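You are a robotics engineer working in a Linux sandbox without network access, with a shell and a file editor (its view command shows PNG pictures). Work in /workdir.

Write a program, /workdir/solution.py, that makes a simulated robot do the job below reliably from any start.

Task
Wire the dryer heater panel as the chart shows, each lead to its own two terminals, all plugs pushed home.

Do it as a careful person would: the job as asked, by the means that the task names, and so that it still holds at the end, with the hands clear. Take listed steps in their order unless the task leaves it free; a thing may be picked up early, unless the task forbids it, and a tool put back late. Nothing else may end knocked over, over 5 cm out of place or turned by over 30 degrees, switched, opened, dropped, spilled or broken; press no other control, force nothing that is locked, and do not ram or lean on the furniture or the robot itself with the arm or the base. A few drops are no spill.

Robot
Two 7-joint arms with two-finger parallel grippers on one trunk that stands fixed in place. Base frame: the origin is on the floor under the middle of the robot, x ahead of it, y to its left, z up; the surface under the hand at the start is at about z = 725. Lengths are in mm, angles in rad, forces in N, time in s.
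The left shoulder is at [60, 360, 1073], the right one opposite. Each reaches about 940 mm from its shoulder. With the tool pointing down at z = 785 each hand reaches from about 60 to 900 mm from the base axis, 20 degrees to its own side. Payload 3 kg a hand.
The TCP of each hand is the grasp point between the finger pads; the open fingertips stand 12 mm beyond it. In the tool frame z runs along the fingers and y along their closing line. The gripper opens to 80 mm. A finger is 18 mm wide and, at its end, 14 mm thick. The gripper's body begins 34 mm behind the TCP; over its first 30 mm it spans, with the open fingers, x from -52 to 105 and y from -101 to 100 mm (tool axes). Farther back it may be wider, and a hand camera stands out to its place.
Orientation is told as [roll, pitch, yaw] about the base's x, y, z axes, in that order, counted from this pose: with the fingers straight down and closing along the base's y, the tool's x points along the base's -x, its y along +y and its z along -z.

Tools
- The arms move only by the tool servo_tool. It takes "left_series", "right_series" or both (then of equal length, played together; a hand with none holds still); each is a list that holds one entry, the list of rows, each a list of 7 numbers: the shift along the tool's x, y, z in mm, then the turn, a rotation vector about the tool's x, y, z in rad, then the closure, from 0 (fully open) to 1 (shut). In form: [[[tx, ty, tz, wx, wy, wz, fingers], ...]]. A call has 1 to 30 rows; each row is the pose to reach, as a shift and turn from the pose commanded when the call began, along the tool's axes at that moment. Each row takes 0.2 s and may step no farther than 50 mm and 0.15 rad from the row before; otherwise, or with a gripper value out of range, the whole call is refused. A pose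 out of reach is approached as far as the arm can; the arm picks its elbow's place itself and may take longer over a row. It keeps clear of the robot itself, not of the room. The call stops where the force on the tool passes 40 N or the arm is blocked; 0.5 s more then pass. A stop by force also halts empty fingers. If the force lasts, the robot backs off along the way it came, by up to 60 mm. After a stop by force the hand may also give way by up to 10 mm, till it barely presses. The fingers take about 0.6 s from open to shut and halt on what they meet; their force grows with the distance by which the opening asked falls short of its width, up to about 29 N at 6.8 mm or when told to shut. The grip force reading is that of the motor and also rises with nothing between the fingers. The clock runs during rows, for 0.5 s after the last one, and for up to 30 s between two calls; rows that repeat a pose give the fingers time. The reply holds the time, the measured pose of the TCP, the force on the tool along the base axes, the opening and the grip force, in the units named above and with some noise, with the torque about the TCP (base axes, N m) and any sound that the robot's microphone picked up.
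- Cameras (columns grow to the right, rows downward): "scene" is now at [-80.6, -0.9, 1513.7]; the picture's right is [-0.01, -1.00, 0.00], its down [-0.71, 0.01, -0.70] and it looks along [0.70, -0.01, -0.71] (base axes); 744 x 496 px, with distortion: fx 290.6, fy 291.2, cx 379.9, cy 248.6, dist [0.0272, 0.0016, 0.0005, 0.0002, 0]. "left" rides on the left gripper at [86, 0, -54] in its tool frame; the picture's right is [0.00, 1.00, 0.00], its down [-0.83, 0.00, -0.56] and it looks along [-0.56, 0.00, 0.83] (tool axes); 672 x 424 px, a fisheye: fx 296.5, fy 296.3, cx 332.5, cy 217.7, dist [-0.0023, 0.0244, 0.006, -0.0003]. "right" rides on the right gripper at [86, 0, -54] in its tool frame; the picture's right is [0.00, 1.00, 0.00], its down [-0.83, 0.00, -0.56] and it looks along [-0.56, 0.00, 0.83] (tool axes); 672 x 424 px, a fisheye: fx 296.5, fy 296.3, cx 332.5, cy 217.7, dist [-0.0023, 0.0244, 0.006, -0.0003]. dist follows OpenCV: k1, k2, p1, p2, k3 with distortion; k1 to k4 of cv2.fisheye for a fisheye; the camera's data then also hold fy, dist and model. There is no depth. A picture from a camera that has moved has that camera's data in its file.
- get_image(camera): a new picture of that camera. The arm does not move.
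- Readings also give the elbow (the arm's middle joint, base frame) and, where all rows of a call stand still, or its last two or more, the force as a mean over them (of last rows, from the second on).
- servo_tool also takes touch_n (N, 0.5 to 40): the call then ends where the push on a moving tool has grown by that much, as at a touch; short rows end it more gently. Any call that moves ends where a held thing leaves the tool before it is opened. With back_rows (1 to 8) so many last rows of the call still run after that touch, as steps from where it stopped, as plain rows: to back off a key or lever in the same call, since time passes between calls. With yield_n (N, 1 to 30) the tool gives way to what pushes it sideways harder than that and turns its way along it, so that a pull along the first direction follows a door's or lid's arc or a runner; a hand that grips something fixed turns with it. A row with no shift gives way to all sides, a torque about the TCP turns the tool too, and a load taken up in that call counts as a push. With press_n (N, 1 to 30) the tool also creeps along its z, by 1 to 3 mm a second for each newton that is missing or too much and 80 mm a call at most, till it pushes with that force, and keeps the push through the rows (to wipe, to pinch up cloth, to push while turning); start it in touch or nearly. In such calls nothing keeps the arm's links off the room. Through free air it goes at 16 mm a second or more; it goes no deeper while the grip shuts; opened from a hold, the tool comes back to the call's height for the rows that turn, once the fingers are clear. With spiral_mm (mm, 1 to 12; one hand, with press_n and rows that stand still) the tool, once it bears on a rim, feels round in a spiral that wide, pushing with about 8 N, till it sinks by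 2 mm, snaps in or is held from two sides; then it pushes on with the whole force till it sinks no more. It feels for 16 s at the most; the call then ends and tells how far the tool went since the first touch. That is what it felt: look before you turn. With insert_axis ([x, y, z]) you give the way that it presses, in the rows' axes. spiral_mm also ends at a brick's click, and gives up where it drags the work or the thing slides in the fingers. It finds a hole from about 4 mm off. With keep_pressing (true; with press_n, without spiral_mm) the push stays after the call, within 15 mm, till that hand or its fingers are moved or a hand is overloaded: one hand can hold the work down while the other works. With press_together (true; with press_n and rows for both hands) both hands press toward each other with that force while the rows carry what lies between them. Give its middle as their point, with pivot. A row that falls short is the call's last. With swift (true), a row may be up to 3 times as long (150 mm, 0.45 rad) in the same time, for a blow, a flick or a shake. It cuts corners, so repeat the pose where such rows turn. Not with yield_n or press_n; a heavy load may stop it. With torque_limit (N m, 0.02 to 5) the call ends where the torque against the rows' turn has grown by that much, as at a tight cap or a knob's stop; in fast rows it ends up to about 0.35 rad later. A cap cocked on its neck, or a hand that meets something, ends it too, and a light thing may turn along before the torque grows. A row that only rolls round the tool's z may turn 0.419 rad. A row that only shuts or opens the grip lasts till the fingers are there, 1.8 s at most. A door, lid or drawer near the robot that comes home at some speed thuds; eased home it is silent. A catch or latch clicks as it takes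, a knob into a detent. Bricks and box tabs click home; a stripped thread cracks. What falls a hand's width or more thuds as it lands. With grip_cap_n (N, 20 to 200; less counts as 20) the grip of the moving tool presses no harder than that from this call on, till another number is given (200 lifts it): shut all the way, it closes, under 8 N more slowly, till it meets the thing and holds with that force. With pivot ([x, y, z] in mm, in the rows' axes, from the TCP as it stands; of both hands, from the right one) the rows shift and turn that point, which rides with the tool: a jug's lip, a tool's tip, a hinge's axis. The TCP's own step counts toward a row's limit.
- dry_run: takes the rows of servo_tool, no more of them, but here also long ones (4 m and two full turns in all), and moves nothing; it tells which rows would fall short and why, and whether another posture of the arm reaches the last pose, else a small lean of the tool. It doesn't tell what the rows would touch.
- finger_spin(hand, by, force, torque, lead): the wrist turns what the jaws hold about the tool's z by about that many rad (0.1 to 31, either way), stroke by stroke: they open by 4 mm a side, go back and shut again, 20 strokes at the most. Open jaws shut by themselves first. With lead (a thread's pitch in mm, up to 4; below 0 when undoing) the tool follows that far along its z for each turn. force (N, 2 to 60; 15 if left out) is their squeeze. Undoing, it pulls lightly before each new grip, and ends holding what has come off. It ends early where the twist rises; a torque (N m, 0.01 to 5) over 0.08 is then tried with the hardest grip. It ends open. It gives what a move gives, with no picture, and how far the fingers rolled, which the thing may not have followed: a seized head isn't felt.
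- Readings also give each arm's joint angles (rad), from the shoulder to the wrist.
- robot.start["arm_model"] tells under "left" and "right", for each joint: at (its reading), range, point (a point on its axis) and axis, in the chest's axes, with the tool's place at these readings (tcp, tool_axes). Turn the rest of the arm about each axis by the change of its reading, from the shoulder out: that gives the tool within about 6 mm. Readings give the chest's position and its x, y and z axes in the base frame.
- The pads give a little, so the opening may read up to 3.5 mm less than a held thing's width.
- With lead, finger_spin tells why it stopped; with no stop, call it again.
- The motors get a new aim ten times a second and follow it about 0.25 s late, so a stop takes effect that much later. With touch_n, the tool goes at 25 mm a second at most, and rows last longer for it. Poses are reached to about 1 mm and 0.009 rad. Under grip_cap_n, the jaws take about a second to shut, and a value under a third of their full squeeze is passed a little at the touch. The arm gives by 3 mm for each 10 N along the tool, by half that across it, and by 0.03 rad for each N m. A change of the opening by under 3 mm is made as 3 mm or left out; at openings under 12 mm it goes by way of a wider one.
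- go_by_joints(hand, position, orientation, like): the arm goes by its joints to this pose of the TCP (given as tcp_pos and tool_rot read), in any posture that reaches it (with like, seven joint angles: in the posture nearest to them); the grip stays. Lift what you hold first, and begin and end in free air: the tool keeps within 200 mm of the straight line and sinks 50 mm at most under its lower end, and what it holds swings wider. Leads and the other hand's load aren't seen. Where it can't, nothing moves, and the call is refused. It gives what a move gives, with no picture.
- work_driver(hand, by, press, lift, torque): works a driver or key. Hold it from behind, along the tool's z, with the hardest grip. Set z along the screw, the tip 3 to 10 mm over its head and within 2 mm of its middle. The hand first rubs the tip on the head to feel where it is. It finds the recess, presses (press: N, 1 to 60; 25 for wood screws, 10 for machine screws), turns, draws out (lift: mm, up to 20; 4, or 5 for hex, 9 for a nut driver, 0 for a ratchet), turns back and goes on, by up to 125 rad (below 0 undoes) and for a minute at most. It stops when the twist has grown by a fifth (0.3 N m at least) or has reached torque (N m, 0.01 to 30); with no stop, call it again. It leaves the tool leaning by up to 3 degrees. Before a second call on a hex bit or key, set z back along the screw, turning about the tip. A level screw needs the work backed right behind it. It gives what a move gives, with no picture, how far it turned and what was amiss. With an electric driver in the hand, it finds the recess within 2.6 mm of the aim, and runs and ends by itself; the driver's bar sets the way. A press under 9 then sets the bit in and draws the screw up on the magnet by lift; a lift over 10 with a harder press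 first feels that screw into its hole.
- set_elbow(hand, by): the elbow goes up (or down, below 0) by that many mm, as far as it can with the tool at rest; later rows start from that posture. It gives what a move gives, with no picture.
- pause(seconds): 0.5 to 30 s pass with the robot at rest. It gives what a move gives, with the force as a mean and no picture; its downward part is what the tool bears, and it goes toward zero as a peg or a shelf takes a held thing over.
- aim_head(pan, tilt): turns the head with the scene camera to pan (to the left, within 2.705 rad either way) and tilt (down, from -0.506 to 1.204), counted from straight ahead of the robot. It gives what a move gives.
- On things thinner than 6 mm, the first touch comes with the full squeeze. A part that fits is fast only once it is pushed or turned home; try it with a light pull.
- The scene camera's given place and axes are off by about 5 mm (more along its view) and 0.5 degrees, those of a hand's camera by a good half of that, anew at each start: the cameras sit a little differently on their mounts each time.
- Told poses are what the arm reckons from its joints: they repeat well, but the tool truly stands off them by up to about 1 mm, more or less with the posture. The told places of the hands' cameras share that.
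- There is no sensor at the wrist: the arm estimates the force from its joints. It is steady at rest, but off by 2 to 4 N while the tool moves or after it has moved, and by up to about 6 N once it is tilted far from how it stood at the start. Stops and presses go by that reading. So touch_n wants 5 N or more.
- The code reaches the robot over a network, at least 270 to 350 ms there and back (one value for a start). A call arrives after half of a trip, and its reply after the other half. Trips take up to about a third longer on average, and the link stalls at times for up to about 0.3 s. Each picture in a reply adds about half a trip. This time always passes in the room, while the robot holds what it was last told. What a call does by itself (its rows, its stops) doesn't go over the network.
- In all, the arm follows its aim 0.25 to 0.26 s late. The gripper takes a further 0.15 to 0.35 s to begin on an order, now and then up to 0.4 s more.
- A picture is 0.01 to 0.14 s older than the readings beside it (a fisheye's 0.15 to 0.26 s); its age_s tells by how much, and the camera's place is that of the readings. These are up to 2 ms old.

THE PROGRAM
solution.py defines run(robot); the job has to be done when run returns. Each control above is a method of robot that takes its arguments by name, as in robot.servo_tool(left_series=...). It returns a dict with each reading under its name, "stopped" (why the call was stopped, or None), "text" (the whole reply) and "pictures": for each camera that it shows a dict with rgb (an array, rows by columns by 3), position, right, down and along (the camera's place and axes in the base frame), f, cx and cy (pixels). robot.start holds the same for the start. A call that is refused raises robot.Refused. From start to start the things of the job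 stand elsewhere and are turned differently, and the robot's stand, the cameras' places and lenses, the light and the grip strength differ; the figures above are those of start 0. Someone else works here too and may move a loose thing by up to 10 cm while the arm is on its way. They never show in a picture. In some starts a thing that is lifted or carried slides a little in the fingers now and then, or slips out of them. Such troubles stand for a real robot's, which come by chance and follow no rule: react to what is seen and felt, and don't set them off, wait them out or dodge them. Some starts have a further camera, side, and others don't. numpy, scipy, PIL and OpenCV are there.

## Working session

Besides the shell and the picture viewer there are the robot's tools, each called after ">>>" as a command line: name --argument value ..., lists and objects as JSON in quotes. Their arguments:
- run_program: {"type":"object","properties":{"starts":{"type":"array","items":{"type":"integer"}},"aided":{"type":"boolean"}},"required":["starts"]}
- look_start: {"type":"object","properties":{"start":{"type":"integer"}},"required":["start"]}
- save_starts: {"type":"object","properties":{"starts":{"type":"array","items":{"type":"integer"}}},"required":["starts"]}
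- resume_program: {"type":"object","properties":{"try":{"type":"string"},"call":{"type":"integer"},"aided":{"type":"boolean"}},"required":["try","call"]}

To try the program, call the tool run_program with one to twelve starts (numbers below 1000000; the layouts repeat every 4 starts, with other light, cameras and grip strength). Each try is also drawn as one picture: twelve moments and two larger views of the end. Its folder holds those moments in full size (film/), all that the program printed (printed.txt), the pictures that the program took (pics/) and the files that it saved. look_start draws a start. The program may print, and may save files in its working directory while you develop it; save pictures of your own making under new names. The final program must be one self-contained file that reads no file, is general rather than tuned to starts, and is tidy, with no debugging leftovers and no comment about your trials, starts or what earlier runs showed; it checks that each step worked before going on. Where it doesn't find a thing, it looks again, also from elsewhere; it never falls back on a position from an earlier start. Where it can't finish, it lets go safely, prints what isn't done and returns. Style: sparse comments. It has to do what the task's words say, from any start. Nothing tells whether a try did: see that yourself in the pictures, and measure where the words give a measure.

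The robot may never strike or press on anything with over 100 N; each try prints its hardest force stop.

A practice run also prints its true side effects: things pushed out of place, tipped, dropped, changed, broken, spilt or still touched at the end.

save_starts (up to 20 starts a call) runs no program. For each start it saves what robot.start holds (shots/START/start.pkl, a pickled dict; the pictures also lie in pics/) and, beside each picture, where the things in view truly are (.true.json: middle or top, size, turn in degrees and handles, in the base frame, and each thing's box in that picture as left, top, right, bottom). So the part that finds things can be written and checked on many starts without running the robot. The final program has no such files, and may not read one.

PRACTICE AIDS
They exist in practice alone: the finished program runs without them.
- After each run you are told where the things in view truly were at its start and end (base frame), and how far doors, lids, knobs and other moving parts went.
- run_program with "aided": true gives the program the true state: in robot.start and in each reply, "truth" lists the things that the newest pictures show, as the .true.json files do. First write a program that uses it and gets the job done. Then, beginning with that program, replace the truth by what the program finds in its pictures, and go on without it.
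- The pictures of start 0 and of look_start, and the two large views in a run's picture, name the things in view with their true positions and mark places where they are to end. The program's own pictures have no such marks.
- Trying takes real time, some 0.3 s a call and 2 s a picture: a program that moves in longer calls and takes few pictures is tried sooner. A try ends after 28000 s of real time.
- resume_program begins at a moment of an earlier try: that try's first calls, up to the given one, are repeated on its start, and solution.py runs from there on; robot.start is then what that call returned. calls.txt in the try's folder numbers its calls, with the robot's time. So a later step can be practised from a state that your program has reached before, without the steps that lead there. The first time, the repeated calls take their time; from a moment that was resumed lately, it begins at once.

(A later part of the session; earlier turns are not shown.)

```bash
cd /workdir; cat src/m0_head.py src/m1_arm.py src/m2_cam.py src/m3a_panel.py
```

```text
"""Wire the heater panel as its chart shows.

Each lead is lifted by one end. Each hand in turn takes the plug that hangs
down, so that both plugs end up pin down in the fingers; then the two are
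pushed into their terminals one after the other.
"""
import functools
import itertools
import re

import cv2
import numpy as np
from scipy import ndimage, optimize, sparse
from scipy.sparse import csgraph
from scipy.spatial import cKDTree
from scipy.spatial.transform import Rotation

HANDS = ("left", "right")
SIDE = {"left": 1, "right": -1}
OTHER = {"left": "right", "right": "left"}
UP = np.array([0.0, 0.0, 1.0])
TABLE_Z = 725.0


class Trouble(Exception):
    """A step did not work out."""


# ---------------------------------------------------------------- geometry

def unit(v):
    v = np.asarray(v, float)
    return v / (np.linalg.norm(v, axis=-1, keepdims=True) + 1e-12)


def norm(v):
    return np.linalg.norm(v, axis=-1)


def heading(yaw):
    return np.array([np.cos(np.radians(yaw)), np.sin(np.radians(yaw)), 0.0])


def bearing(v):
    return float(np.degrees(np.arctan2(v[1], v[0])))


def turn(vector):
    return cv2.Rodrigues(np.asarray(vector, float))[0]


def turn_vector(R):
    return Rotation.from_matrix(R).as_rotvec()


def attitude(yaw, pitch=90.0):
    """Tool axes with the fingers `pitch` degrees below level and the camera behind them."""
    ahead, s, c = heading(yaw), np.sin(np.radians(pitch)), np.cos(np.radians(pitch))
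    x, z = -UP * c - ahead * s, ahead * c - UP * s
    return np.column_stack([x, np.cross(z, x), z])


def between(a, b, share):
    return a[0] + (b[0] - a[0]) * share, a[1] @ turn(turn_vector(a[1].T @ b[1]) * share)


class Arm:
    """Kinematics of one arm."""

    REST = np.array([0.1, 0.5, 0.2, 1.9, 0.0, 1.0, -0.6])
    EASE = np.array([0.7, 0.2, 0.7, 0.1, 0.25, 0.5, 0.03])

    def __init__(self, start, hand):
        model = start["arm_model"][hand]
        axes, origin = np.array(start["chest axes"]).T, np.array(start["chest position"])
        self.at = np.array(model["at"])
        self.low, self.high = np.array(model["range"]).T
        self.points = np.array(model["point"]) @ axes.T + origin
        self.axes = unit(model["axis"]) @ axes.T
        self.tcp = axes @ np.array(model["tcp"]) + origin
        self.R = Rotation.from_matrix(axes @ np.array(model["tool_axes"]).T).as_matrix()
        self.cross = np.array([np.cross(np.eye(3), a) for a in self.axes])

    def forward(self, q):
        angle = (q - self.at)[:, None, None]
        turns = np.eye(3) + np.sin(angle) * self.cross + (1 - np.cos(angle)) * self.cross @ self.cross
        R, shift, points, axes = np.eye(3), np.zeros(3), np.zeros((7, 3)), np.zeros((7, 3))
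        for i in range(7):
            points[i], axes[i] = R @ self.points[i] + shift, R @ self.axes[i]
            R = R @ turns[i]
            shift = points[i] - R @ self.points[i]
        return R @ self.tcp + shift, R @ self.R, points, axes

    def solve(self, p, R):
        """An easy posture that reaches the pose, or None."""
        q, low, high = self.REST.copy(), self.low + 0.35, self.high - 0.35
        low[3] = 0.6
        for i in range(60):
            tcp, now, points, axes = self.forward(q)
            error = np.r_[(p - tcp) / 300, cv2.Rodrigues(R @ now.T)[0].ravel()]
            J = np.r_[np.cross(axes, tcp - points).T / 300, axes.T]
            over, weight = q - np.clip(q, low, high), min(1e5, 30 * 2.0 ** i)
            damping = self.EASE + 20 * (over != 0) + 0.5 + 0.05 * weight * norm(error)
            step = np.linalg.solve(weight * J.T @ J + np.diag(damping),
                                   weight * J.T @ error - self.EASE * (q - self.REST) - 20 * over)
            size = np.abs(step).max() + 1e-12
            q = np.clip(q + step * min(1, 0.4 / size), self.low + 0.03, self.high - 0.03)
            if i > 12 and size < 2e-3:
                break
        return q if norm(error) < 2e-3 else None

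    def strain(self, p, R):
        """How near to its limits the arm is in this pose; inf if out of reach."""
        q = self.solve(p, R)
        if q is None:
            return np.inf
        room = np.minimum(q - self.low, self.high - q)
        room[3] = min(room[3], q[3] - 0.45)
        return float(np.sum(np.maximum(0, 0.45 - room) ** 2) * 10 + 0.1 * self.EASE @ (q - self.REST) ** 2)

    def links(self, p, R):
        """Points along the forearm and the wrist in this pose."""
        q = self.solve(p, R)
        points = self.forward(self.REST if q is None else q)[2]
        corners = np.array([points[3], points[4], p - R[:, 2] * 207, points[6]])
        return np.linspace(corners[:-1], corners[1:], 8).reshape(-1, 3)


def hull(gap):
    """The gripper as boxes (low corner, high corner) in the tool frame."""
    tip, root = gap / 2 + 14, gap / 2 + 27
    return np.array([[[-9, -tip, -5], [9, tip, 12]], [[-10, -root, -34], [10, root, -5]],
                     [[-21, -101, -100], [21, 101, -34]], [[-52, -16, -81], [-21, 16, -42]],
                     [[72, -15, -79], [100, 15, -46]], [[21, -15, -100], [107, 15, -62]],
                     [[-46, -46, -290], [46, 46, -100]]], float)


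def clearance(pose, points, gap=12.0):
    """Signed distance of each point from the gripper."""
    boxes, local = hull(gap), ((points - pose[0]) @ pose[1])[:, None]
    out = np.maximum(boxes[:, 0] - local, local - boxes[:, 1])
    return (norm(np.maximum(out, 0)) + np.minimum(out.max(-1), 0)).min(-1)


def skin(pose, gap=12.0):
    """Points on the edges of the gripper's boxes."""
    shares = np.array([s for s in itertools.product(np.linspace(0, 1, 5), repeat=3)
                       if sum(v in (0, 1) for v in s) >= 2])
    boxes = hull(gap)[:, None]
    return (boxes[:, :, 0] + shares * (boxes[:, :, 1] - boxes[:, :, 0])).reshape(-1, 3) @ pose[1].T + pose[0]


def hands_apart(a, b):
    return min(clearance(a, skin(b)).min(), clearance(b, skin(a)).min())


# ------------------------------------------------------------------ cameras

CAMERA_AT = np.array([86.0, 0.0, -54.0])
CAMERA_ALONG = unit([-0.56, 0.0, 0.83])


def viewpoint(target, yaw, pitch, distance):
    R = attitude(yaw, pitch)
    return np.asarray(target, float) - R @ (CAMERA_AT + CAMERA_ALONG * distance), R


class View:
    """One picture of a hand's fisheye camera."""

    def __init__(self, picture, hand, pose, mount=np.zeros(6)):
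        self.hand, self.pose, self.rgb = hand, pose, np.ascontiguousarray(picture["rgb"])
        self.told_p = np.array(picture["position"], float)
        self.told_R = Rotation.from_matrix(np.c_[picture["right"], picture["down"], picture["along"]]).as_matrix()
        self.focal = np.array([picture["f"], picture.get("fy", picture["f"])])
        self.centre = np.array([picture["cx"], picture["cy"]])
        self.lens = np.r_[picture["dist"][3::-1], 1.0]
        self.remount(mount)

    def remount(self, mount):
        """Correct the camera's told place by a shift and a turn in its own axes."""
        self.p, self.R = self.told_p + self.told_R @ mount[:3], self.told_R @ turn(mount[3:])

    def project(self, points):
        v = (np.asarray(points, float) - self.p) @ self.R
        r = np.hypot(v[..., 0], v[..., 1]) + 1e-9
        angle = np.arctan2(r, v[..., 2])
        return v[..., :2] * (angle * np.polyval(self.lens, angle ** 2) / r)[..., None] * self.focal + self.centre

    def ray(self, pixels):
        m = (np.asarray(pixels, float) - self.centre) / self.focal
        angle = r = norm(m) + 1e-9
        for _ in range(10):
            angle = r / np.polyval(self.lens, angle ** 2)
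        return np.concatenate([m * (np.sin(angle) / r)[..., None], np.cos(angle)[..., None]], -1) @ self.R.T

    def on_level(self, pixels, z):
        ray = self.ray(pixels)
        return self.p + ray * ((z - self.p[2]) / ray[..., 2])[..., None]

    def sees(self, points):
        """Whether the points are in the picture and clear of the open gripper."""
        u, v = np.moveaxis((self.project(points) - self.centre) / self.focal, -1, 0)
        fingers = (v > 0.2) & (np.abs(u) > 0.3)
        return (np.hypot(u, v) < 1.08) & (v > -0.69) & (v < 0.5) & ~fingers

    def sample(self, points, image=None):
        """The picture's values at a grid of points in space."""
        pixels = self.project(points).astype(np.float32)
        return cv2.remap(self.rgb if image is None else image, pixels, None, cv2.INTER_LINEAR)


# -------------------------------------------------------------------- panel

PLATE_Z, BLOCK_Z = 737.0, 761.5
TERMINALS = np.array([[x, y, 0] for x in (-50, 50) for y in (169, 131, 19, -19, -131, -169)], float)
PALE = (2, 3, 8, 9)


def level_grid(origin, yaw, half, pitch):
    """Points of a level patch: rows run along the heading, columns to its left."""
    a, b = (np.arange(-round(h / pitch), round(h / pitch) + 1) * pitch for h in half)
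    return origin + a[:, None, None] * heading(yaw) + b[None, :, None] * heading(yaw + 90)


def peak(score):
    """Row and column of the highest score, between pixels."""
    at = np.array(np.unravel_index(np.argmax(score), score.shape))
    fine = at.astype(float)
    for axis, step in enumerate(np.eye(2, dtype=int)):
        if 0 < at[axis] < score.shape[axis] - 1:
            low, mid, high = (score[tuple(at + k * step)] for k in (-1, 0, 1))
            fine[axis] += 0.5 * (high - low) / (2 * mid - low - high + 1e-12)
    return fine


class Panel:
    def __init__(self, centre, yaw):
        self.centre, self.yaw = np.asarray(centre, float), yaw
        self.R = turn(UP * np.radians(yaw))
        self.sockets = self.centre + TERMINALS @ self.R.T

    def distance(self, points, inset=0):
        """Distance from the base plate, seen from above."""
        local = (np.asarray(points) - self.centre) @ self.R
        return norm(np.maximum(np.abs(local[..., :2] + [10, 0]) - [100, 220] + inset, 0))


def find_panel(views):
    """Rough place of the panel, from its pattern of dark and pale blocks."""
    best, pitch = (0, None), 3.0
    middles = (TERMINALS[::2, :2] + TERMINALS[1::2, :2]) / 2 - [9, 0]
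    for yaw in np.arange(-40, 41, 2.0):
        grid = level_grid(np.array([740, 0, BLOCK_Z]), yaw, (280, 480), pitch)
        contrast = []
        for view in views:
            shade = np.log(view.sample(grid).mean(-1).astype(np.float32) + 25)
            step = cv2.blur(shade, (21, 9)) - cv2.blur(shade, (41, 25))
            contrast.append(np.where(view.sees(grid), step, np.nan))
        seen = np.isfinite(contrast).sum(0)
        contrast = np.nansum(contrast, 0) / np.maximum(seen, 1)
        score = sum(np.tanh(ndimage.shift(contrast, -m / pitch, order=1) * (2 if 2 * i in PALE else -1.2))
                    for i, m in enumerate(middles))
        if score.max() > best[0]:
            best = score.max(), Panel(grid[np.unravel_index(score.argmax(), score.shape)], yaw)
    return best[1] if best[0] > 1.8 else None


def hole_scores(view, grid, pitch, pale):
    """How much each point of the grid looks like the middle of a terminal's hole."""
    reach = round(6.5 / pitch)
    r = np.hypot(*np.mgrid[-reach:reach + 1, -reach:reach + 1]) * pitch
    shape = np.clip(r - 2.4, 0, 1) if pale else np.exp(-(r - 3.6) ** 2 / 1.2) - 0.35 * (r < 2.8)
    patch = np.pad(view.sample(grid).mean(-1).astype(np.float32), reach, "edge")
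    return cv2.matchTemplate(patch, shape.astype(np.float32), cv2.TM_CCOEFF_NORMED)


def match_terminals(view, rough):
    """The panel's place to a millimetre or two, from its pattern of holes."""
    pitch, best = 0.7, (0, None)
    grid = level_grid(rough.centre, rough.yaw, (130, 230), pitch)
    maps = [ndimage.maximum_filter(hole_scores(view, grid, pitch, pale) * view.sees(grid), 4) for pale in (0, 1)]
    middle, reach = np.array(grid.shape[:2]) // 2, 48
    for yaw in np.arange(-9, 9.1, 0.5):
        spots = np.round(middle + (TERMINALS @ turn(UP * np.radians(yaw)).T)[:, :2] / pitch).astype(int)
        score = sum(maps[i in PALE][r - reach:r + reach + 1, c - reach:c + reach + 1] ** 2
                    for i, (r, c) in enumerate(spots))
        if score.max() > best[0]:
            at = np.round(middle + peak(cv2.blur(score, (3, 3))) - reach).astype(int)
            best = score.max(), Panel(grid[tuple(at)], rough.yaw + yaw)
    return best[1] if best[0] > 4 else None


def sight_holes(view, panel, reach):
    """(terminal, pixel) of each hole that the view shows well, within `reach` of where it is expected."""
    pitch, scores = 0.25, {}
    for i, socket in enumerate(panel.sockets):
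        sight = view.p - socket
        if view.sees(socket) and sight[2] > 0.4 * norm(sight) and norm(sight) ** 2 / sight[2] < 520:
            grid = level_grid(socket, 0, (reach + 7,) * 2, pitch)
            scores[i] = hole_scores(view, grid, pitch, i in PALE)[28:-28, 28:-28]
    if not scores:
        return []
    common = peak(sum(cv2.blur(ndimage.maximum_filter(s, 15), (7, 7)) ** 2 for s in scores.values()))
    found, cells = [], np.moveaxis(np.indices((round(2 * reach / pitch) + 1,) * 2), 0, -1)
    for i, score in scores.items():
        score = np.where(norm(cells - common) * pitch < 4.5, score, 0)
        at = peak(score)
        if score.max() > 0.6 and norm(at - common) * pitch < 4:
            found.append((i, view.project(panel.sockets[i] + np.r_[at * pitch - reach, 0])))
    return found


def calibrate(views, panel):
    """Fit the panel's place and the true mounts of both cameras to the holes seen."""
    prior = np.tile([1 / 3, 1 / 3, 1 / 7, 150, 150, 150], 2)
    x = np.r_[panel.centre, panel.yaw, np.zeros(12 + 3 * len(views))]

    def apply(x):
        mounts = dict(zip(HANDS, x[4:16].reshape(2, 6)))
        for view in views:
            view.remount(mounts[view.hand])
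        return Panel(x[:3], x[3]), mounts

    def errors(x):
        sockets, slack = apply(x)[0].sockets, x[16:].reshape(-1, 3)
        misses = [(view.project(sockets[i] + s) - pixel) / 0.4
                  for view, holes, s in zip(views, sightings, slack) for i, pixel in holes]
        return np.r_[np.ravel(misses), x[4:16] * prior, x[16:] / 0.4, (x[2] - BLOCK_Z) / 3]

    for reach in (20, 3):
        sightings = [sight_holes(view, apply(x)[0], reach) for view in views]
        if any(sum(len(s) for v, s in zip(views, sightings) if v.hand == h) < 12 for h in HANDS):
            raise Trouble("too few terminals seen")
        x = optimize.least_squares(errors, x, loss="soft_l1", f_scale=2.0, x_scale="jac").x
    calibrate.info = (x, errors(x), sightings)
    return apply(x)


def panel_shift(views, panel, near):
    """How far the terminals around a point stand from where the views expect them."""
    holes = [(view, panel.sockets[i], pixel) for view in views for i, pixel in sight_holes(view, panel, 6)
             if norm(panel.sockets[i] - near) < 120]

    def errors(shift):
        misses = [(view.project(socket + shift) - pixel) / (0.5 + norm(socket - near) / 100)
                  for view, socket, pixel in holes]
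        return np.r_[np.ravel(misses), shift / 1.2]

    return optimize.least_squares(errors, np.zeros(3), loss="soft_l1", f_scale=2.0).x
```

```bash
cd /workdir; cat src/m6_job.py
```

```text
# ---------------------------------------------------------------------- job

PROBES = sorted(((3 * i + 1.5 * j, 2.4 * j) for i in range(-3, 4) for j in (-1, 0, 1) if abs(i + j / 2) < 3.1 - abs(j)),
                key=lambda offset: np.hypot(offset[0] + 0.4, 3 * offset[1]))


class Job:
    def __init__(self, robot):
        self.rig = Rig(robot)
        self.troubles = (Trouble, robot.Refused)
        self.panel = self.planner = None
        self.wiring = {}
        self.plugged = set()
        self.hang = {}  # for each hand that holds the lead: how far ahead and below its free end hangs
        self.upright = set()  # the hands that hold a plug ready for plugging in
        self.misses = 0

    def done(self):
        return [colour for colour, pair in self.wiring.items() if self.plugged.issuperset(pair)]

    def check_grips(self):
        """Bring up to date what the hands hold; returns whether all is as it was."""
        before = len(self.hang), len(self.upright)
        for hand in list(self.hang):
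            if self.rig.gap(hand) < 0.9:
                self.release(hand, 22)
            elif self.rig.gap(hand) < 8.5 and hand in self.upright:
                self.upright.discard(hand)
        return before == (len(self.hang), len(self.upright))

    def confirm_grips(self):
        if not self.check_grips():
            raise Trouble("a plug slipped in the fingers")

    def release(self, hand, opening):
        self.hang.pop(hand, None)
        self.upright.discard(hand)
        self.rig.fingers(hand, opening)

    # ---- places

    def stage(self):
        """Where plugs change hands: over the bare table in front of the panel."""
        return np.r_[(self.panel.centre - self.panel.R[:, 0] * 172)[:2], TABLE_Z + 70]

    def station(self, hand, back, up, facing, pitch):
        """A pose on the hand's own side of the stage, facing it."""
        yaw = -facing * SIDE[hand]
        return self.stage() - heading(yaw) * back + UP * up, attitude(yaw, pitch)

    def perch(self, hand):
        """The pose in which the free end of the hand's lead hangs at the stage."""
        return self.station(hand, *self.hang[hand], 90, 90)

    def rest(self, hand):
        return np.array([520.0, SIDE[hand] * 380, 1000]), attitude(-25 * SIDE[hand], 85)

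    def park(self, hand):
        """Take an empty hand up, back and out of the other's way."""
        rig = self.rig
        p, R = rig.pose(hand)
        if norm(p - self.rest(hand)[0]) > 10:
            if p[2] < 940:
                rig.go(hand, (p - R[:, 2] * 45, R), (np.r_[(p - R[:, 2] * 45)[:2], 950], R), step=12)
            rig.go(hand, self.rest(hand))
            rig.swing(hand, self.rest(hand))

    # ---- looking

    def survey(self):
        """Find the panel, and calibrate both cameras on its terminals."""
        rig = self.rig
        views = [rig.look(h) for h in HANDS]
        rough = find_panel(views)
        for hand in HANDS:
            rig.swing(hand, self.rest(hand))
        for hand in HANDS:
            if rough is None:
                rig.swing(hand, viewpoint([740, 60 * SIDE[hand], BLOCK_Z], -15 * SIDE[hand], 100, 400))
                rough = find_panel([rig.look(hand)])
                rig.swing(hand, self.rest(hand))
        if rough is None:
            raise Trouble("the panel was not found")
        views = []
        for hand in HANDS:
            side = SIDE[hand]
            for aim, yaw, pitch, distance in (([0, 0], -20, 90, 280), ([0, 50], -75, 65, 220),
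                                              ([0, 50], 20, 95, 220), ([-30, 70], -40, 110, 190)):
                target = rough.centre + [aim[0], aim[1] * side, 0]
                pose = viewpoint(target, yaw * side, pitch, distance)
                if rig.arms[hand].solve(*pose) is not None:
                    rig.swing(hand, pose)
                    views.append(rig.look(hand))
            rig.swing(hand, self.rest(hand))
        panel = next(filter(None, (match_terminals(view, rough) for view in views)), None)
        if panel is None:
            raise Trouble("the panel's terminals were not found")
        self.panel, rig.mount = calibrate(views, panel)

    def study_chart(self):
        """Read the chart until two pictures of it agree."""
        rig, readings = self.rig, []
        middle = self.panel.centre + self.panel.R @ [280, 0, 90]
        for views in (((0, 20, 52, 350), (0, -20, 50, 320)), ((20, 60, 58, 400), (-10, 120, 52, 350))):
            for hand in HANDS:
                for yaw, aside, pitch, distance in views:
                    target = middle + [0, aside * SIDE[hand], 10]
                    pose = viewpoint(target, -yaw * SIDE[hand], pitch, distance)
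                    if not self.wiring and rig.arms[hand].solve(*pose) is not None:
                        rig.swing(hand, pose)
                        reading = read_chart(rig.look(hand), middle)
                        self.wiring = reading if reading in readings else {}
                        readings += [reading] if reading else []
                self.park(hand)
        if not self.wiring:
            raise Trouble("the chart could not be read")
        self.planner = Planner(rig.arms, self.panel, self.wiring)

    def inspect(self):
        """Look at the panel from both sides, and strike off the plugs that are not in their terminals."""
        rig, views = self.rig, []
        for hand in HANDS:
            rig.fingers(hand, 80)
            rig.swing(hand, viewpoint(self.panel.centre + [0, 60 * SIDE[hand], 0], -10 * SIDE[hand], 95, 320))
            views.append(rig.look(hand))
            self.park(hand)
        self.plugged = {terminal for colour, pair in self.wiring.items() for terminal in pair
                        if terminal in self.plugged and seated(views, self.panel, terminal, colour)}

    # ---- lifting a lead from the table

    def hold_cost(self, hand, pose, opening, clutter):
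        tips = pose[0] + np.array([[x, y * (opening / 2 + 14), 0] for x in (-9, 9) for y in (-1, 1)]) @ pose[1].T
        return (self.rig.arms[hand].strain(*pose) + 12 * shortfall(self.panel.distance(tips).min(), 5)
                + 4 * min(1.5, shortfall(clearance(pose, clutter, opening).min(initial=99), 5))
                + 0.3 * self.planner.hazard(pose, self.done(), opening))

    def best_hold(self, hand, top, lead):
        """(pose, distance from the plug, things around) of the best way to take a lead, or None."""
        clutter, best = top.clutter(lead), (12, None)
        for point, yaw, inward in lead.holds():
            pose = np.r_[point, TABLE_Z + 13], attitude(yaw)
            cost = 1.5 * (inward > 0) + inward / 60 + abs(yaw) / 180
            cost += self.hold_cost(hand, pose, 18 if inward else 26, clutter)
            best = min(best, (cost, (pose, inward, clutter)), key=price)
        return best[1]

    def find_lead(self, colour):
        """The hand that is to lift this lead, and its hold."""
        rig = self.rig
        for ahead, aside, yaw, pitch in ((-15, 320, -5, 105), (-150, 90, -60, 105), (60, 400, 25, 110),
                                         (170, 120, -30, 100)):
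            for hand in HANDS:
                middle = self.panel.centre + [ahead, SIDE[hand] * aside, TABLE_Z - BLOCK_Z]
                pose = viewpoint(middle, yaw * SIDE[hand], pitch, 320)
                if rig.arms[hand].solve(*pose) is None:
                    continue
                rig.fingers(hand, 80)
                rig.swing(hand, pose)
                top = TableTop(rig.look(hand), self.panel, middle, (250, 260))
                lead = top.lead(colour)
                hold = lead and self.best_hold(hand, top, lead)
                if hold:
                    return hand, hold
                rig.swing(hand, self.rest(hand))
        raise Trouble(f"the {colour} lead was not found")

    def grasp(self, hand, colour, pose):
        """Look at the lead from close by and grip it; returns the hold."""
        rig = self.rig
        rig.opening[hand] = 80
        for _ in range(4):
            rig.go(hand, shifted(pose, UP * 150))
            top = TableTop(rig.look(hand), self.panel, pose[0] - pose[1][:, 0] * 40, (160, 160))
            lead = top.lead(colour, 70)
            hold = lead and self.best_hold(hand, top, lead)
            if not hold:
                raise Trouble(f"the {colour} lead is no longer where it was")
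            moved, (pose, inward, _) = norm(hold[0][0] - pose[0]), hold
            if moved < 25:
                break
        rig.opening[hand] = 18 if inward else 26
        rig.go(hand, shifted(pose, UP * 150), shifted(pose, UP * 20), step=20)
        if rig.move({hand: [shifted(pose, UP * (-3 if inward else 1.7))]}, step=0.8 if inward else 1.5, touch_n=12):
            rig.go(hand, shifted(rig.pose(hand), UP * 0.5))
        if rig.pose(hand)[0][2] > pose[0][2] + 5:
            raise Trouble(f"a finger met something above the {colour} lead")
        if not inward:
            rig.fingers(hand, 15)
        gap = rig.fingers(hand, 0)
        if not (0.9 < gap < 3.5 if inward else 8.5 < gap < 13.5):
            self.release(hand, 26)
            raise Trouble(f"the fingers missed the {colour} lead")
        return hold

    def drag_clear(self, hand, pose, inward, clutter):
        """Draw a lead by its cord to where the fingers have room for its plug; returns the hold expected there."""
        plug = shifted(pose, pose[1][:, 0] * inward)
        ways = [heading(way) * length for way in range(0, 360, 30) for length in (25, 45, 70)]
        way = min(ways, key=lambda way: self.hold_cost(hand, shifted(plug, way), 46, clutter) + norm(way) / 100
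                  + self.hold_cost(hand, shifted(pose, way), 26, clutter) + 20 * ((plug[0] + way)[0] < self.stage()[0]))
        self.rig.go(hand, shifted(pose, UP * 8), shifted(pose, way + UP * 8), shifted(pose, way + UP * 2), step=6)
        self.release(hand, 20)
        self.rig.go(hand, shifted(pose, way + UP * 60), step=15)
        return shifted(plug, way)

    def lift(self, colour):
        """Take a lead from the table by one end, if possible by its plug."""
        hand, (pose, _, _) = self.find_lead(colour)
        self.rig.swing(hand, shifted(pose, UP * 200))
        for drags_left in (2, 1, 0):
            pose, inward, clutter = self.grasp(hand, colour, pose)
            if not (inward and drags_left):
                break
            pose = self.drag_clear(hand, pose, inward, clutter)
        self.hang[hand] = 58, max(CORD + 24 - inward, 195) if inward else CORD + 4
        self.misses = 0

    def raise_to_stage(self, hand):
        rig, place = self.rig, self.perch(hand)
        p, R = rig.pose(hand)
        if norm(p[:2] - self.stage()[:2]) > 90:
            height = 1030 if p[2] < 760 else 1090
            rig.go(hand, (np.r_[p[:2], height], R), (np.r_[place[0][0], p[1], height], R), step=18)
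        rig.go(hand, place, step=18)

    def lay_down(self, hand):
        """Lay the hanging lead on the table beside the panel."""
        start = np.r_[(self.panel.centre + self.panel.R @ [0, 350 * SIDE[hand], 0])[:2], TABLE_Z]
        self.raise_to_stage(hand)
        course = (([-150, 0, 305], 90), ([50, 0, 305], 90), ([50, 0, 200], 100), ([-20, 0, 110], 110),
                  ([-110, 0, 40], 115))
        self.rig.go(hand, *((start + place, attitude(0, pitch)) for place, pitch in course), step=15)
        self.release(hand, 30)
        self.park(hand)

    # ---- taking the hanging plug

    def locate(self, hand):
        """The hanging plug, from two pictures of this hand and one of the other; None if it is not seen."""
        rig = self.rig
        rig.opening[hand] = 80
        if norm(rig.pose(hand)[0] - self.stage()) > 200:
            rig.swing(hand, self.station(hand, 190, 140, 85, 80))
        for up in (70, 90, 60):
            watch, views = self.station(hand, 90, up, 85, 80), []
            for aside in (30, -30):
                rig.go(hand, shifted(watch, watch[1][:, 1] * aside * SIDE[hand]), step=20)
                rig.wait(1 if views else 2.5)
                views.append(rig.look(hand))
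            plug = Hanging([*views, rig.look(OTHER[hand])], self.stage())
            self.confirm_grips()
            if plug.found:
                return plug
        return None

    def take(self, hand, colour):
        """Grip the hanging plug pin down; the hand leans and keeps to one side so that it spares the cord."""
        rig, yaw = self.rig, -85 * SIDE[hand]
        ahead, aside = heading(yaw), -heading(yaw + 90) * SIDE[hand]
        plug = self.locate(hand) if self.misses < 2 else None
        pitch, roll = np.degrees(np.arcsin(plug.axis @ np.c_[ahead, aside])) if plug else (0, 0)
        if not (plug and plug.colour in (colour, None) and -30 < pitch < 12 and abs(roll) < 35):
            self.park(hand)
            self.lay_down(OTHER[hand])
            raise Trouble(f"no {colour} plug hung fit to be taken")
        pitch, roll = np.clip(pitch - np.clip(pitch, -6, 0), -20, 6), np.clip(10 + roll, 8, 25)
        R = turn(ahead * np.radians(roll) * SIDE[hand]) @ attitude(yaw, 90 - LEAN + pitch)
        goal = (plug.middle - R @ SEAT + aside * 11 - ahead * 0.8, R)
        rig.opening[hand] = 64
        self.misses += 1
        rig.go(hand, shifted(goal, -ahead * 60))
        if hand == "left":
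            rig.lower_elbow(hand, 1260)  # turns the bulge of this forearm away from the other hand
        stopped = rig.move({hand: [goal]}, step=8)
        if not stopped:
            rig.settle(hand, goal)
        if stopped or not 8.5 < rig.fingers(hand, 0) < 13:
            self.release(hand, 64)
            rig.go(hand, shifted(goal, -ahead * 60), step=15)
            raise Trouble("the fingers missed the hanging plug")
        self.hang[hand], self.misses = (46, 195), 0
        self.upright.add(hand)

    def carry(self, paths):
        """Move both hands with the lead between them, stopping if the cord comes taut."""
        self.rig.go_both(paths, step=15, touch_n=14)
        self.confirm_grips()

    def level(self):
        """Bring both hands level at the stage, with too little slack for the cord to loop over a gripper."""
        rig = self.rig
        low, high = sorted(HANDS, key=lambda hand: rig.pose(hand)[0][2])
        if max(norm(rig.pose(hand)[0][:2] - self.stage()[:2]) for hand in HANDS) > 120:
            rise = UP * max(930 - rig.pose(low)[0][2], 0)
            self.carry({hand: [shifted(rig.pose(hand), rise), self.station(hand, 78, 170, 80, 66)] for hand in HANDS})
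        elif rig.pose(high)[0][2] > rig.pose(low)[0][2] + 120:
            more = 0.7 * (self.hang[high][1] - 195)
            back = shifted(rig.pose(low), self.panel.R @ [-25, (65 + more) * SIDE[low], 25])
            try:
                self.carry({low: [back, self.station(low, 80 + more, 120, 85, 66)],
                            high: [self.station(high, 65, 165 + more, 90, 80), self.station(high, 80 + more, 120, 85, 66)]})
            except Trouble:
                if self.check_grips():
                    self.leave_to(high)
                raise

    def leave_to(self, keeper):
        """One hand rises; the other sinks and lets its end hang."""
        rig, other = self.rig, OTHER[keeper]
        rig.move({keeper: [self.station(keeper, 50, 190, 90, 66)], other: [self.station(other, 55, 45, 85, 70)]},
                 step=15, touch_n=18)
        self.confirm_grips()
        self.release(other, 80)
        rig.go_both({keeper: [self.perch(keeper)], other: [self.station(other, 90, 60, 85, 80)]}, step=10)

    # ---- plugging in

    def sight(self, hand, terminal, yaw):
        """Where the terminal is by this arm's own reckoning in this posture."""
        socket, views = self.panel.sockets[terminal], []
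        for height in (30, 12):
            self.rig.go(hand, holding(socket + UP * height, yaw), step=8, touch_n=14)
            views.append(self.rig.look(hand))
        return socket + panel_shift(views, self.panel, socket)

    def probe(self, hand, level):
        """Set the pin down lightly; returns whether it sinks on under a little more force, as it does in a hole."""
        rig, heights = self.rig, []
        rig.go(hand, shifted(level, UP * 8), step=10)
        rig.settle(hand, shifted(level, UP * 8))
        for force in (6, 12):
            if not rig.move({hand: [shifted(level, -UP * (force + 5))]}, step=1.0, touch_n=force):
                return False
            heights.append(rig.pose(hand)[0][2])
        return heights[0] - heights[1] > 0.9

    def push_in(self, hand, terminal, yaw):
        """Find the hole with the pin, push the plug in till it snaps, and let it go."""
        rig, pushes = self.rig, 0
        socket, heard = self.sight(hand, terminal, yaw), len(rig.sounds)
        for ahead, left in PROBES:
            self.confirm_grips()
            level = holding(socket + heading(yaw) * ahead + heading(yaw + 90) * left, yaw)
            if self.probe(hand, level):
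                pushes += 1
                for force in (24, 33):
                    if "snap" not in rig.sounds[heard:]:
                        rig.move({hand: [shifted(level, -UP * (force + 4))]}, step=1.25, touch_n=force)
            if "snap" in rig.sounds[heard:]:
                self.plugged.add(terminal)
                rig.move({hand: [rig.pose(hand)]}, step=4)
                self.release(hand, 22)
                return
            rig.go(hand, (np.r_[rig.pose(hand)[0][:2], level[0][2] + 8], level[1]), step=5)
            if pushes == 2:
                break
        self.upright.discard(hand)
        raise Trouble(f"the plug did not go into terminal {terminal + 1}")

    def plug_first(self, colour):
        """Carry both plugs from the stage to the panel, and push one in."""
        first, terminal, yaw, waiting = self.planner.route(colour, self.done())
        over = [holding(self.panel.sockets[terminal] + UP * height, yaw) for height in (150, 30)]
        self.level()
        self.carry({first: [self.station(first, 78, 170, 80, 66), *over],
                    OTHER[first]: [self.station(OTHER[first], 78, 170, 80, 66), shifted(waiting, UP * 60), waiting]})
        self.push_in(first, terminal, yaw)
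        self.park(first)

    def plug_second(self, hand, terminal, mate):
        sockets = self.panel.sockets
        yaw = self.planner.stance(hand, terminal, self.done(), True)[1]
        height = np.clip(np.sqrt(max(165 ** 2 - norm(sockets[terminal] - sockets[mate]) ** 2, 0)) - PIN, 40, 95)
        self.rig.go(hand, holding(sockets[terminal] + UP * height, yaw), step=12)
        self.push_in(hand, terminal, yaw)
        self.park(hand)

    def unplug(self, terminal):
        """Pull a plug out again, so that its lead can be taken afresh."""
        rig, socket, done = self.rig, self.panel.sockets[terminal], self.done()
        hand = min(set(HANDS) - set(self.hang), key=lambda hand: self.planner.stance(hand, terminal, done))
        yaw = self.planner.stance(hand, terminal, done)[1]
        for other in self.hang:
            rig.go(other, shifted(rig.pose(other), UP * 50), self.planner.waiting(hand, terminal, yaw, 0, done)[1],
                   step=12)
        grip = holding(socket - UP * PIN, yaw)
        behind = shifted(grip, -heading(yaw) * 22)
        rig.opening[hand] = 24
        rig.go(hand, shifted(behind, UP * 170))
        rig.go(hand, behind, grip, step=5, touch_n=12)
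        self.plugged.discard(terminal)
        if not 8.5 < rig.fingers(hand, 0) < 13:
            self.release(hand, 24)
            raise Trouble(f"there is no plug in terminal {terminal + 1}")
        self.hang[hand] = 46, 195
        self.upright.add(hand)
        rig.go(hand, shifted(grip, UP * 30), step=3)

    # ---- the whole job

    def advance(self, colour):
        """Do the next step for this lead, whatever state it is in."""
        self.check_grips()
        held, pair = list(self.hang), self.wiring[colour]
        home = [terminal for terminal in pair if terminal in self.plugged]
        if home and self.upright:
            self.plug_second(held[0], sum(pair) - home[0], home[0])
        elif home:
            self.unplug(home[0])
        elif not held:
            self.lift(colour)
        elif len(held) == 1:
            self.raise_to_stage(held[0])
            self.take(OTHER[held[0]], colour)
        elif len(self.upright) < 2:
            self.level()
            self.leave_to(max(held, key=lambda hand: hand in self.upright))
        else:
            self.plug_first(colour)

    def clear_hands(self):
        """Park the hands that hold nothing."""
        self.check_grips()
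        for hand in sorted(set(HANDS) - set(self.hang), key=lambda hand: -self.rig.pose(hand)[0][2]):
            self.release(hand, max(self.rig.opening[hand], 22))
            self.park(hand)

    def attempt(self, step, *arguments):
        try:
            step(*arguments)
            return True
        except self.troubles as trouble:
            print("Setback:", trouble)
            return False

    def connect(self, colour):
        setbacks = 0
        while colour not in self.done() and setbacks < 8:
            if not self.attempt(self.advance, colour):
                setbacks += 1
                self.attempt(self.clear_hands)
        self.put_away()

    def put_away(self):
        """Lay down what is still held, and park both hands."""
        self.attempt(self.clear_hands)
        if len(self.hang) == 2:
            self.attempt(self.level)
        if len(self.hang) == 2 and not self.attempt(self.leave_to, "right"):
            self.release("left", 30)
        self.attempt(self.clear_hands)
        for hand in list(self.hang):
            if not self.attempt(self.lay_down, hand):
                self.release(hand, 30)
        self.attempt(self.clear_hands)

    def work(self):
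        for step in (self.survey, self.study_chart):
            if not any(self.attempt(step) for _ in range(3)):
                print("Not done: no lead is wired.")
                return
        for _ in range(3):
            for colour in self.planner.order(self.done()):
                self.connect(colour)
                self.attempt(self.inspect)
        missing = [colour for colour in self.wiring if colour not in self.done()]
        print(f"Not done: the {', '.join(missing)} lead." if missing else "All leads are plugged in as the chart shows.")


def run(robot):
    Job(robot).work()
```

```bash
cd /workdir; cat src/m3b_leads.py src/m3c_plug.py src/m3d_chart.py
```

```text
# -------------------------------------------------------------------- leads

HUES = {"red": (-14, 9), "orange": (9, 30), "yellow": (30, 62), "blue": (-155, -108), "purple": (-108, -55)}
COLOURS = (*HUES, "white")
CORD = 230.0


def colour_strength(ratio, colour, palest=0.7):
    """How strongly a picture, divided by the colour of its ground, shows this colour."""
    r, g, b = np.moveaxis(ratio, -1, 0)
    high, low = ratio.max(-1), ratio.min(-1)
    if colour == "white":
        return np.maximum(low - 1, 0) * (low > 0.72 * high)
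    hue = np.degrees(np.arctan2(np.sqrt(3) * (g - b), 2 * r - g - b))
    return (high - low) * ((hue > HUES[colour][0]) & (hue <= HUES[colour][1]) & (low < palest * high))


def colour_mask(ratio, colour):
    strength = colour_strength(ratio, colour)
    return strength > np.maximum(0.4, 0.45 * ndimage.maximum_filter(strength, 7))


class Lead:
    """A lead as it lies: its middle line, from end to end, and its width along it."""

    STEP = 3.0

    def __init__(self, points):
        near = cKDTree(points).sparse_distance_matrix(cKDTree(points), 14, output_type="coo_matrix").tocsr()
        end = np.argmax(csgraph.dijkstra(near, indices=0))
        bins = (csgraph.dijkstra(near, indices=end) / self.STEP).astype(int)
        count = np.bincount(bins)
        filled, steps = np.flatnonzero(count), np.arange(len(count))
        self.line = np.column_stack([np.interp(steps, filled, np.bincount(bins, c)[filled] / count[filled])
                                     for c in points.T])
        self.width, self.points, self.bins = count / self.STEP, points, bins
        self.length = len(count) * self.STEP

    def holds(self):
        """Places to take it by: (point, yaw toward the far end, distance from the near plug)."""
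        found, last = [], len(self.line) - 1
        for order in (np.arange(last + 1), np.arange(last, -1, -1)):
            bulk = np.convolve(self.width[order[:14]], np.ones(8) / 8, "valid")
            first = int(np.argmax(bulk))
            if not 8 < bulk[first] < 18:
                continue
            body = self.points[np.isin(self.bins, order[first:first + 8])].mean(0)
            whole = self.points[np.isin(self.bins, order[first:first + 14])]
            along = np.linalg.svd(whole - whole.mean(0), full_matrices=False)[2][0]
            found.append((body, bearing(along * np.sign(along @ (whole.mean(0) - body))), 0.0))
            for i in range(first + 16, min(first + 32, last - 3), 2):
                if 1 < self.width[order[i - 3:i + 4]].min():
                    along = self.line[order[i + 3]] - self.line[order[i - 3]]
                    found.append((self.line[order[i]], bearing(along), (i - first - 4) * self.STEP))
        return found


class TableTop:
    """A view laid flat on the table, a millimetre to the pixel."""

    def __init__(self, view, panel, middle, half):
        self.grid = level_grid(np.r_[middle[:2], TABLE_Z + 3], 0, half, 1.0)
        flat = view.sample(self.grid)
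        rough = cv2.medianBlur(flat[::2, ::2].copy(), 25)
        ground = cv2.resize(rough, flat.shape[1::-1]).astype(np.float32) + 2
        self.ratio = (flat + np.float32(2)) / ground
        self.seen = view.sees(self.grid)
        rays = (self.grid - view.p) / (view.p[2] - TABLE_Z - 3)
        self.bare = np.all([panel.distance(view.p + rays * (view.p[2] - z), inset) > 0
                            for z, inset in ((TABLE_Z, 0), (PLATE_Z, -1), (BLOCK_Z, [5, 27]))], 0)

    def lead(self, colour, shortest=110):
        mask = colour_mask(self.ratio, colour) & self.seen & (self.bare | (colour != "white"))
        _, labels, stats, _ = cv2.connectedComponentsWithStats(mask.astype(np.uint8))
        mask &= (stats[:, cv2.CC_STAT_AREA] > (60 if colour == "white" else 14))[labels]
        points = self.grid[mask][:, :2]
        if not 100 < len(points) < 15000:
            return None
        pairs = cKDTree(points).query_pairs(13.9, output_type="ndarray")
        links = sparse.coo_matrix((np.ones(len(pairs)), pairs.T), (len(points),) * 2)
        groups = csgraph.connected_components(links, directed=False)[1]
        leads = [Lead(points[groups == g]) for g in np.flatnonzero(np.bincount(groups) > 250)]
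        leads = [lead for lead in leads if shortest < lead.length < 380
                 and np.percentile(lead.width, 35) < 8 and lead.holds()]
        return max(leads, key=lambda lead: lead.length, default=None)

    def clutter(self, lead):
        """Points on the table that are taken by something else than this lead."""
        taken = np.any([colour_mask(self.ratio, c) for c in COLOURS], 0) & self.seen & self.bare
        points = self.grid[cv2.blur(taken.astype(np.float32), (3, 3)) > 0.6][:, :2]
        own = np.r_[lead.points, *(a + np.outer([3, 6, 9], unit(a - b)) for a, b in lead.line[[[0, 8], [-1, -9]]])]
        return np.insert(points[cKDTree(own).query(points)[0] > 3.5], 2, TABLE_Z + 3, 1)


# -------------------------------------------------------------------- plugs

PIN, NOSE = 9.0, 21.0
PROFILE = ([-21, -12.01, -12, 12, 21, 40], [2.3, 2.3, 5.8, 5.8, 2.4, 1.6])


class Silhouette:
    """How much each point near a guess looks, in one view, like the middle of a plug with this axis."""

    def __init__(self, view, guess, axis, half, pitch):
        self.eye, self.guess, self.pitch = view.p, guess, pitch
        self.sight = unit(guess - view.p)
        across = unit(np.cross(axis, self.sight))
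        self.axes = np.c_[np.cross(self.sight, across), across]
        rows, columns = np.arange(-24, 28, pitch), np.arange(-13, 13.01, pitch)
        heights = np.arange(-21, 40, 0.5)[:, None]
        depth = (rows - heights * (axis @ self.axes[:, 0])) / max(abs(axis @ self.sight), 0.1)
        spread = np.interp(heights, *PROFILE) ** 2 - depth ** 2
        pin, body = (np.sqrt(np.maximum(spread[part], 0)).max(0)[:, None] for part in (slice(18), slice(18, None)))
        pin, body = (np.clip((r - np.abs(columns)) / pitch + 0.5, 0, 1) * (r > 0) for r in (pin, body))
        shape = cv2.blur(np.float32(np.maximum(0.6 * pin, body)), (3, 3))

        self.margin = round(half / pitch)
        a, b = (v[0] + pitch * np.arange(-self.margin, len(v) + self.margin) for v in (rows, columns))
        patch = view.sample(guess + np.stack(np.meshgrid(a, b, indexing="ij"), -1) @ self.axes.T)
        skip = round(1.6 / pitch)
        ground = cv2.resize(cv2.medianBlur(patch[::skip, ::skip].copy(), 25), patch.shape[1::-1])
        ratio = (patch + np.float32(6)) / (ground + np.float32(6))
        shade = np.log(ratio).mean(-1)
        contrast = np.hypot(norm(np.log(ratio) - shade[..., None]), 0.6 * shade)
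        self.scores = np.max([cv2.matchTemplate(np.tanh(gain * contrast), shape, cv2.TM_CCOEFF_NORMED)
                              for gain in (2.0, 5.0)], 0)
        self.tint = ratio[np.hypot(a[:, None] * 0.6, b) < 4].mean(0)

    def score(self, points):
        rays = points - self.eye
        onto = self.eye - self.guess + rays * (norm(self.guess - self.eye) / (rays @ self.sight))[:, None]
        return ndimage.map_coordinates(self.scores, (onto @ self.axes).T / self.pitch + self.margin, order=2)


class Hanging:
    """The plug that hangs near a guess: its middle, its axis toward the cord, and its colour."""

    def __init__(self, views, guess):
        self.views = views
        tilts = [np.radians([a, b]) for a in (-25, 0, 25) for b in (-25, 0, 25)]
        _, self.middle, tilt = max((self.fit(guess, tilt, 55, 1.0, 55, 37) for tilt in tilts), key=price)
        for step in np.radians([12, 12, 8, 5, 3, 2]):
            tilts = tilt + step * np.array([[0, 0], [1, 0], [-1, 0], [0, 1], [0, -1]])
            _, self.middle, tilt = max((self.fit(self.middle, tilt, 10, 0.4, 4, 17) for tilt in tilts), key=price)
        self.middle = self.fit(self.middle, tilt, 10, 0.4, 2, 21)[1]
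        self.axis = turn(np.r_[tilt, 0]) @ UP

    def fit(self, guess, tilt, half, pitch, reach, count):
        outlines = [Silhouette(view, guess, turn(np.r_[tilt, 0]) @ UP, half, pitch) for view in self.views]
        steps = np.linspace(-reach, reach, count)
        points = guess + np.stack(np.meshgrid(steps, steps, steps), -1).reshape(-1, 3)
        scores = np.array([outline.score(points) for outline in outlines])
        best = scores.mean(0).argmax()
        self.found = scores[:, best].mean() > 0.55 and (scores.max(1) - scores[:, best]).mean() < 0.1
        self.scores = scores[:, best]
        self.colour = colour_of([outline.tint for outline in outlines])
        return scores[:, best].mean() - 0.05 * tilt @ tilt, points[best], tilt


def colour_of(tints):
    """The colour that all views agree on, or None."""
    named = {max(COLOURS, key=lambda c: colour_strength(tint, c)) if np.ptp(tint) > 0.4 * tint.max() else None
             for tint in tints}
    return named.pop() if len(named) == 1 else None


def seated(views, panel, terminal, colour):
    """Whether a plug of this colour stands in the terminal and hides its hole."""
    socket, holes, bodies = panel.sockets[terminal], [], []
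    for view in views:
        table = view.sample(level_grid(panel.centre + panel.R @ [-150, 0, -36], panel.yaw, (20, 200), 4))
        ground = np.median(table.reshape(-1, 3), 0) + 2
        across = np.outer([-2, 0, 2], unit(np.cross(UP, socket - view.p)))
        body = view.sample(socket + np.arange(2, 20, 2)[:, None, None] * UP + across) + 2.0
        bodies.append(np.median(colour_strength(body / ground, colour)))
        scores = hole_scores(view, level_grid(socket, 0, (8.5, 8.5), 0.25), 0.25, terminal in PALE)
        holes.append(scores[28:-28, 28:-28].max())
    seated.info = holes, bodies
    return max(bodies) > 0.25 and max(holes) < 0.72


# -------------------------------------------------------------------- chart

def drawn_line(ratio, colour):
    """Middles of the two discs that the longest thin line of this colour joins, or None."""
    mask = np.uint8(colour_strength(ratio, colour, 0.8) > 0.15)
    swatches = cv2.morphologyEx(mask, cv2.MORPH_OPEN, np.ones((12, 12)))
    mask[cv2.dilate(swatches, np.ones((9, 9))) > 0] = 0
    found = cv2.HoughLinesP(mask, 1, np.pi / 180, 30, minLineLength=40, maxLineGap=16)
    if found is None:
        return None
    ends = max(found.reshape(-1, 2, 2).astype(float), key=lambda e: norm(e[1] - e[0]))
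    points, along = np.argwhere(mask)[:, ::-1], unit(ends[1] - ends[0])
    local = (points - ends.mean(0)) @ np.c_[along, [-along[1], along[0]]]
    points = points[(np.abs(local[:, 1]) < 8) & (np.abs(local[:, 0]) < norm(ends[1] - ends[0]) / 2 + 25)]
    middle = points.mean(0)
    along = np.linalg.svd(points - middle, full_matrices=False)[2][0]
    return middle + np.outer(np.percentile((points - middle) @ along, [1, 99]) + [-14, 14], along)


def number_ends(ends):
    """The terminal at each end of the diagram's lines; None unless one reading clearly fits best."""
    pattern, fits = -TERMINALS[:, 1::-1] * [1, 1.13], {}
    flat, (a, b) = pattern @ [1, 1j], ends[[np.argmin(ends[:, 0]), np.argmax(ends[:, 0])]] @ [1, 1j]
    for i, j in itertools.permutations(range(12), 2):
        factor = (b - a) / (flat[j] - flat[i])
        if 0.6 < abs(factor) < 1.4 and abs(np.angle(factor)) < 0.4:
            drawn = (a + factor * (flat - flat[i])).view(float).reshape(12, 2)
            terminals = optimize.linear_sum_assignment(norm(ends[:, None] - drawn) ** 2)[1]
            warp = cv2.findHomography(pattern[terminals], ends)[0]
            if warp is not None:
                exact = cv2.perspectiveTransform(pattern[None, terminals], warp)[0]
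                fit = norm(exact - ends).max() + norm(drawn[terminals] - ends).max() / 10
                fits[tuple(terminals.tolist())] = min(fit, fits.get(tuple(terminals.tolist()), fit))
    ranked = sorted(fits, key=fits.get)
    number_ends.info = [fits[r] for r in ranked[:2]]
    clear = ranked and fits[ranked[0]] < 6 and all(fits[other] > fits[ranked[0]] + 2 for other in ranked[1:])
    return list(ranked[0]) if clear else None


def read_chart(view, middle):
    """The two terminals of each colour, from the chart's diagram of the panel; None if unclear.

    The white line has no hue, so white gets the two terminals that are left.
    """
    rows, columns = np.arange(230, -230, -1)[:, None, None], np.arange(380, -380, -1)[None, :, None]
    flat = view.sample(middle + rows * np.array([0.5, 0, 0.866]) + columns * heading(90))
    paper = ndimage.grey_closing(cv2.blur(flat, (3, 3)), (25, 25, 1)) + np.float32(1)
    white = ndimage.minimum_filter(paper.min(-1), 35)
    ratio = np.where((white > 0.55 * np.percentile(white, 97))[..., None], flat / paper, 1)
    lines = [drawn_line(ratio, colour) for colour in HUES]
    terminals = all(line is not None for line in lines) and number_ends(np.concatenate(lines))
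    if not terminals:
        return None
    terminals += set(range(12)).difference(terminals)
    return {colour: tuple(sorted(terminals[2 * k:2 * k + 2])) for k, colour in enumerate(COLOURS)}
```

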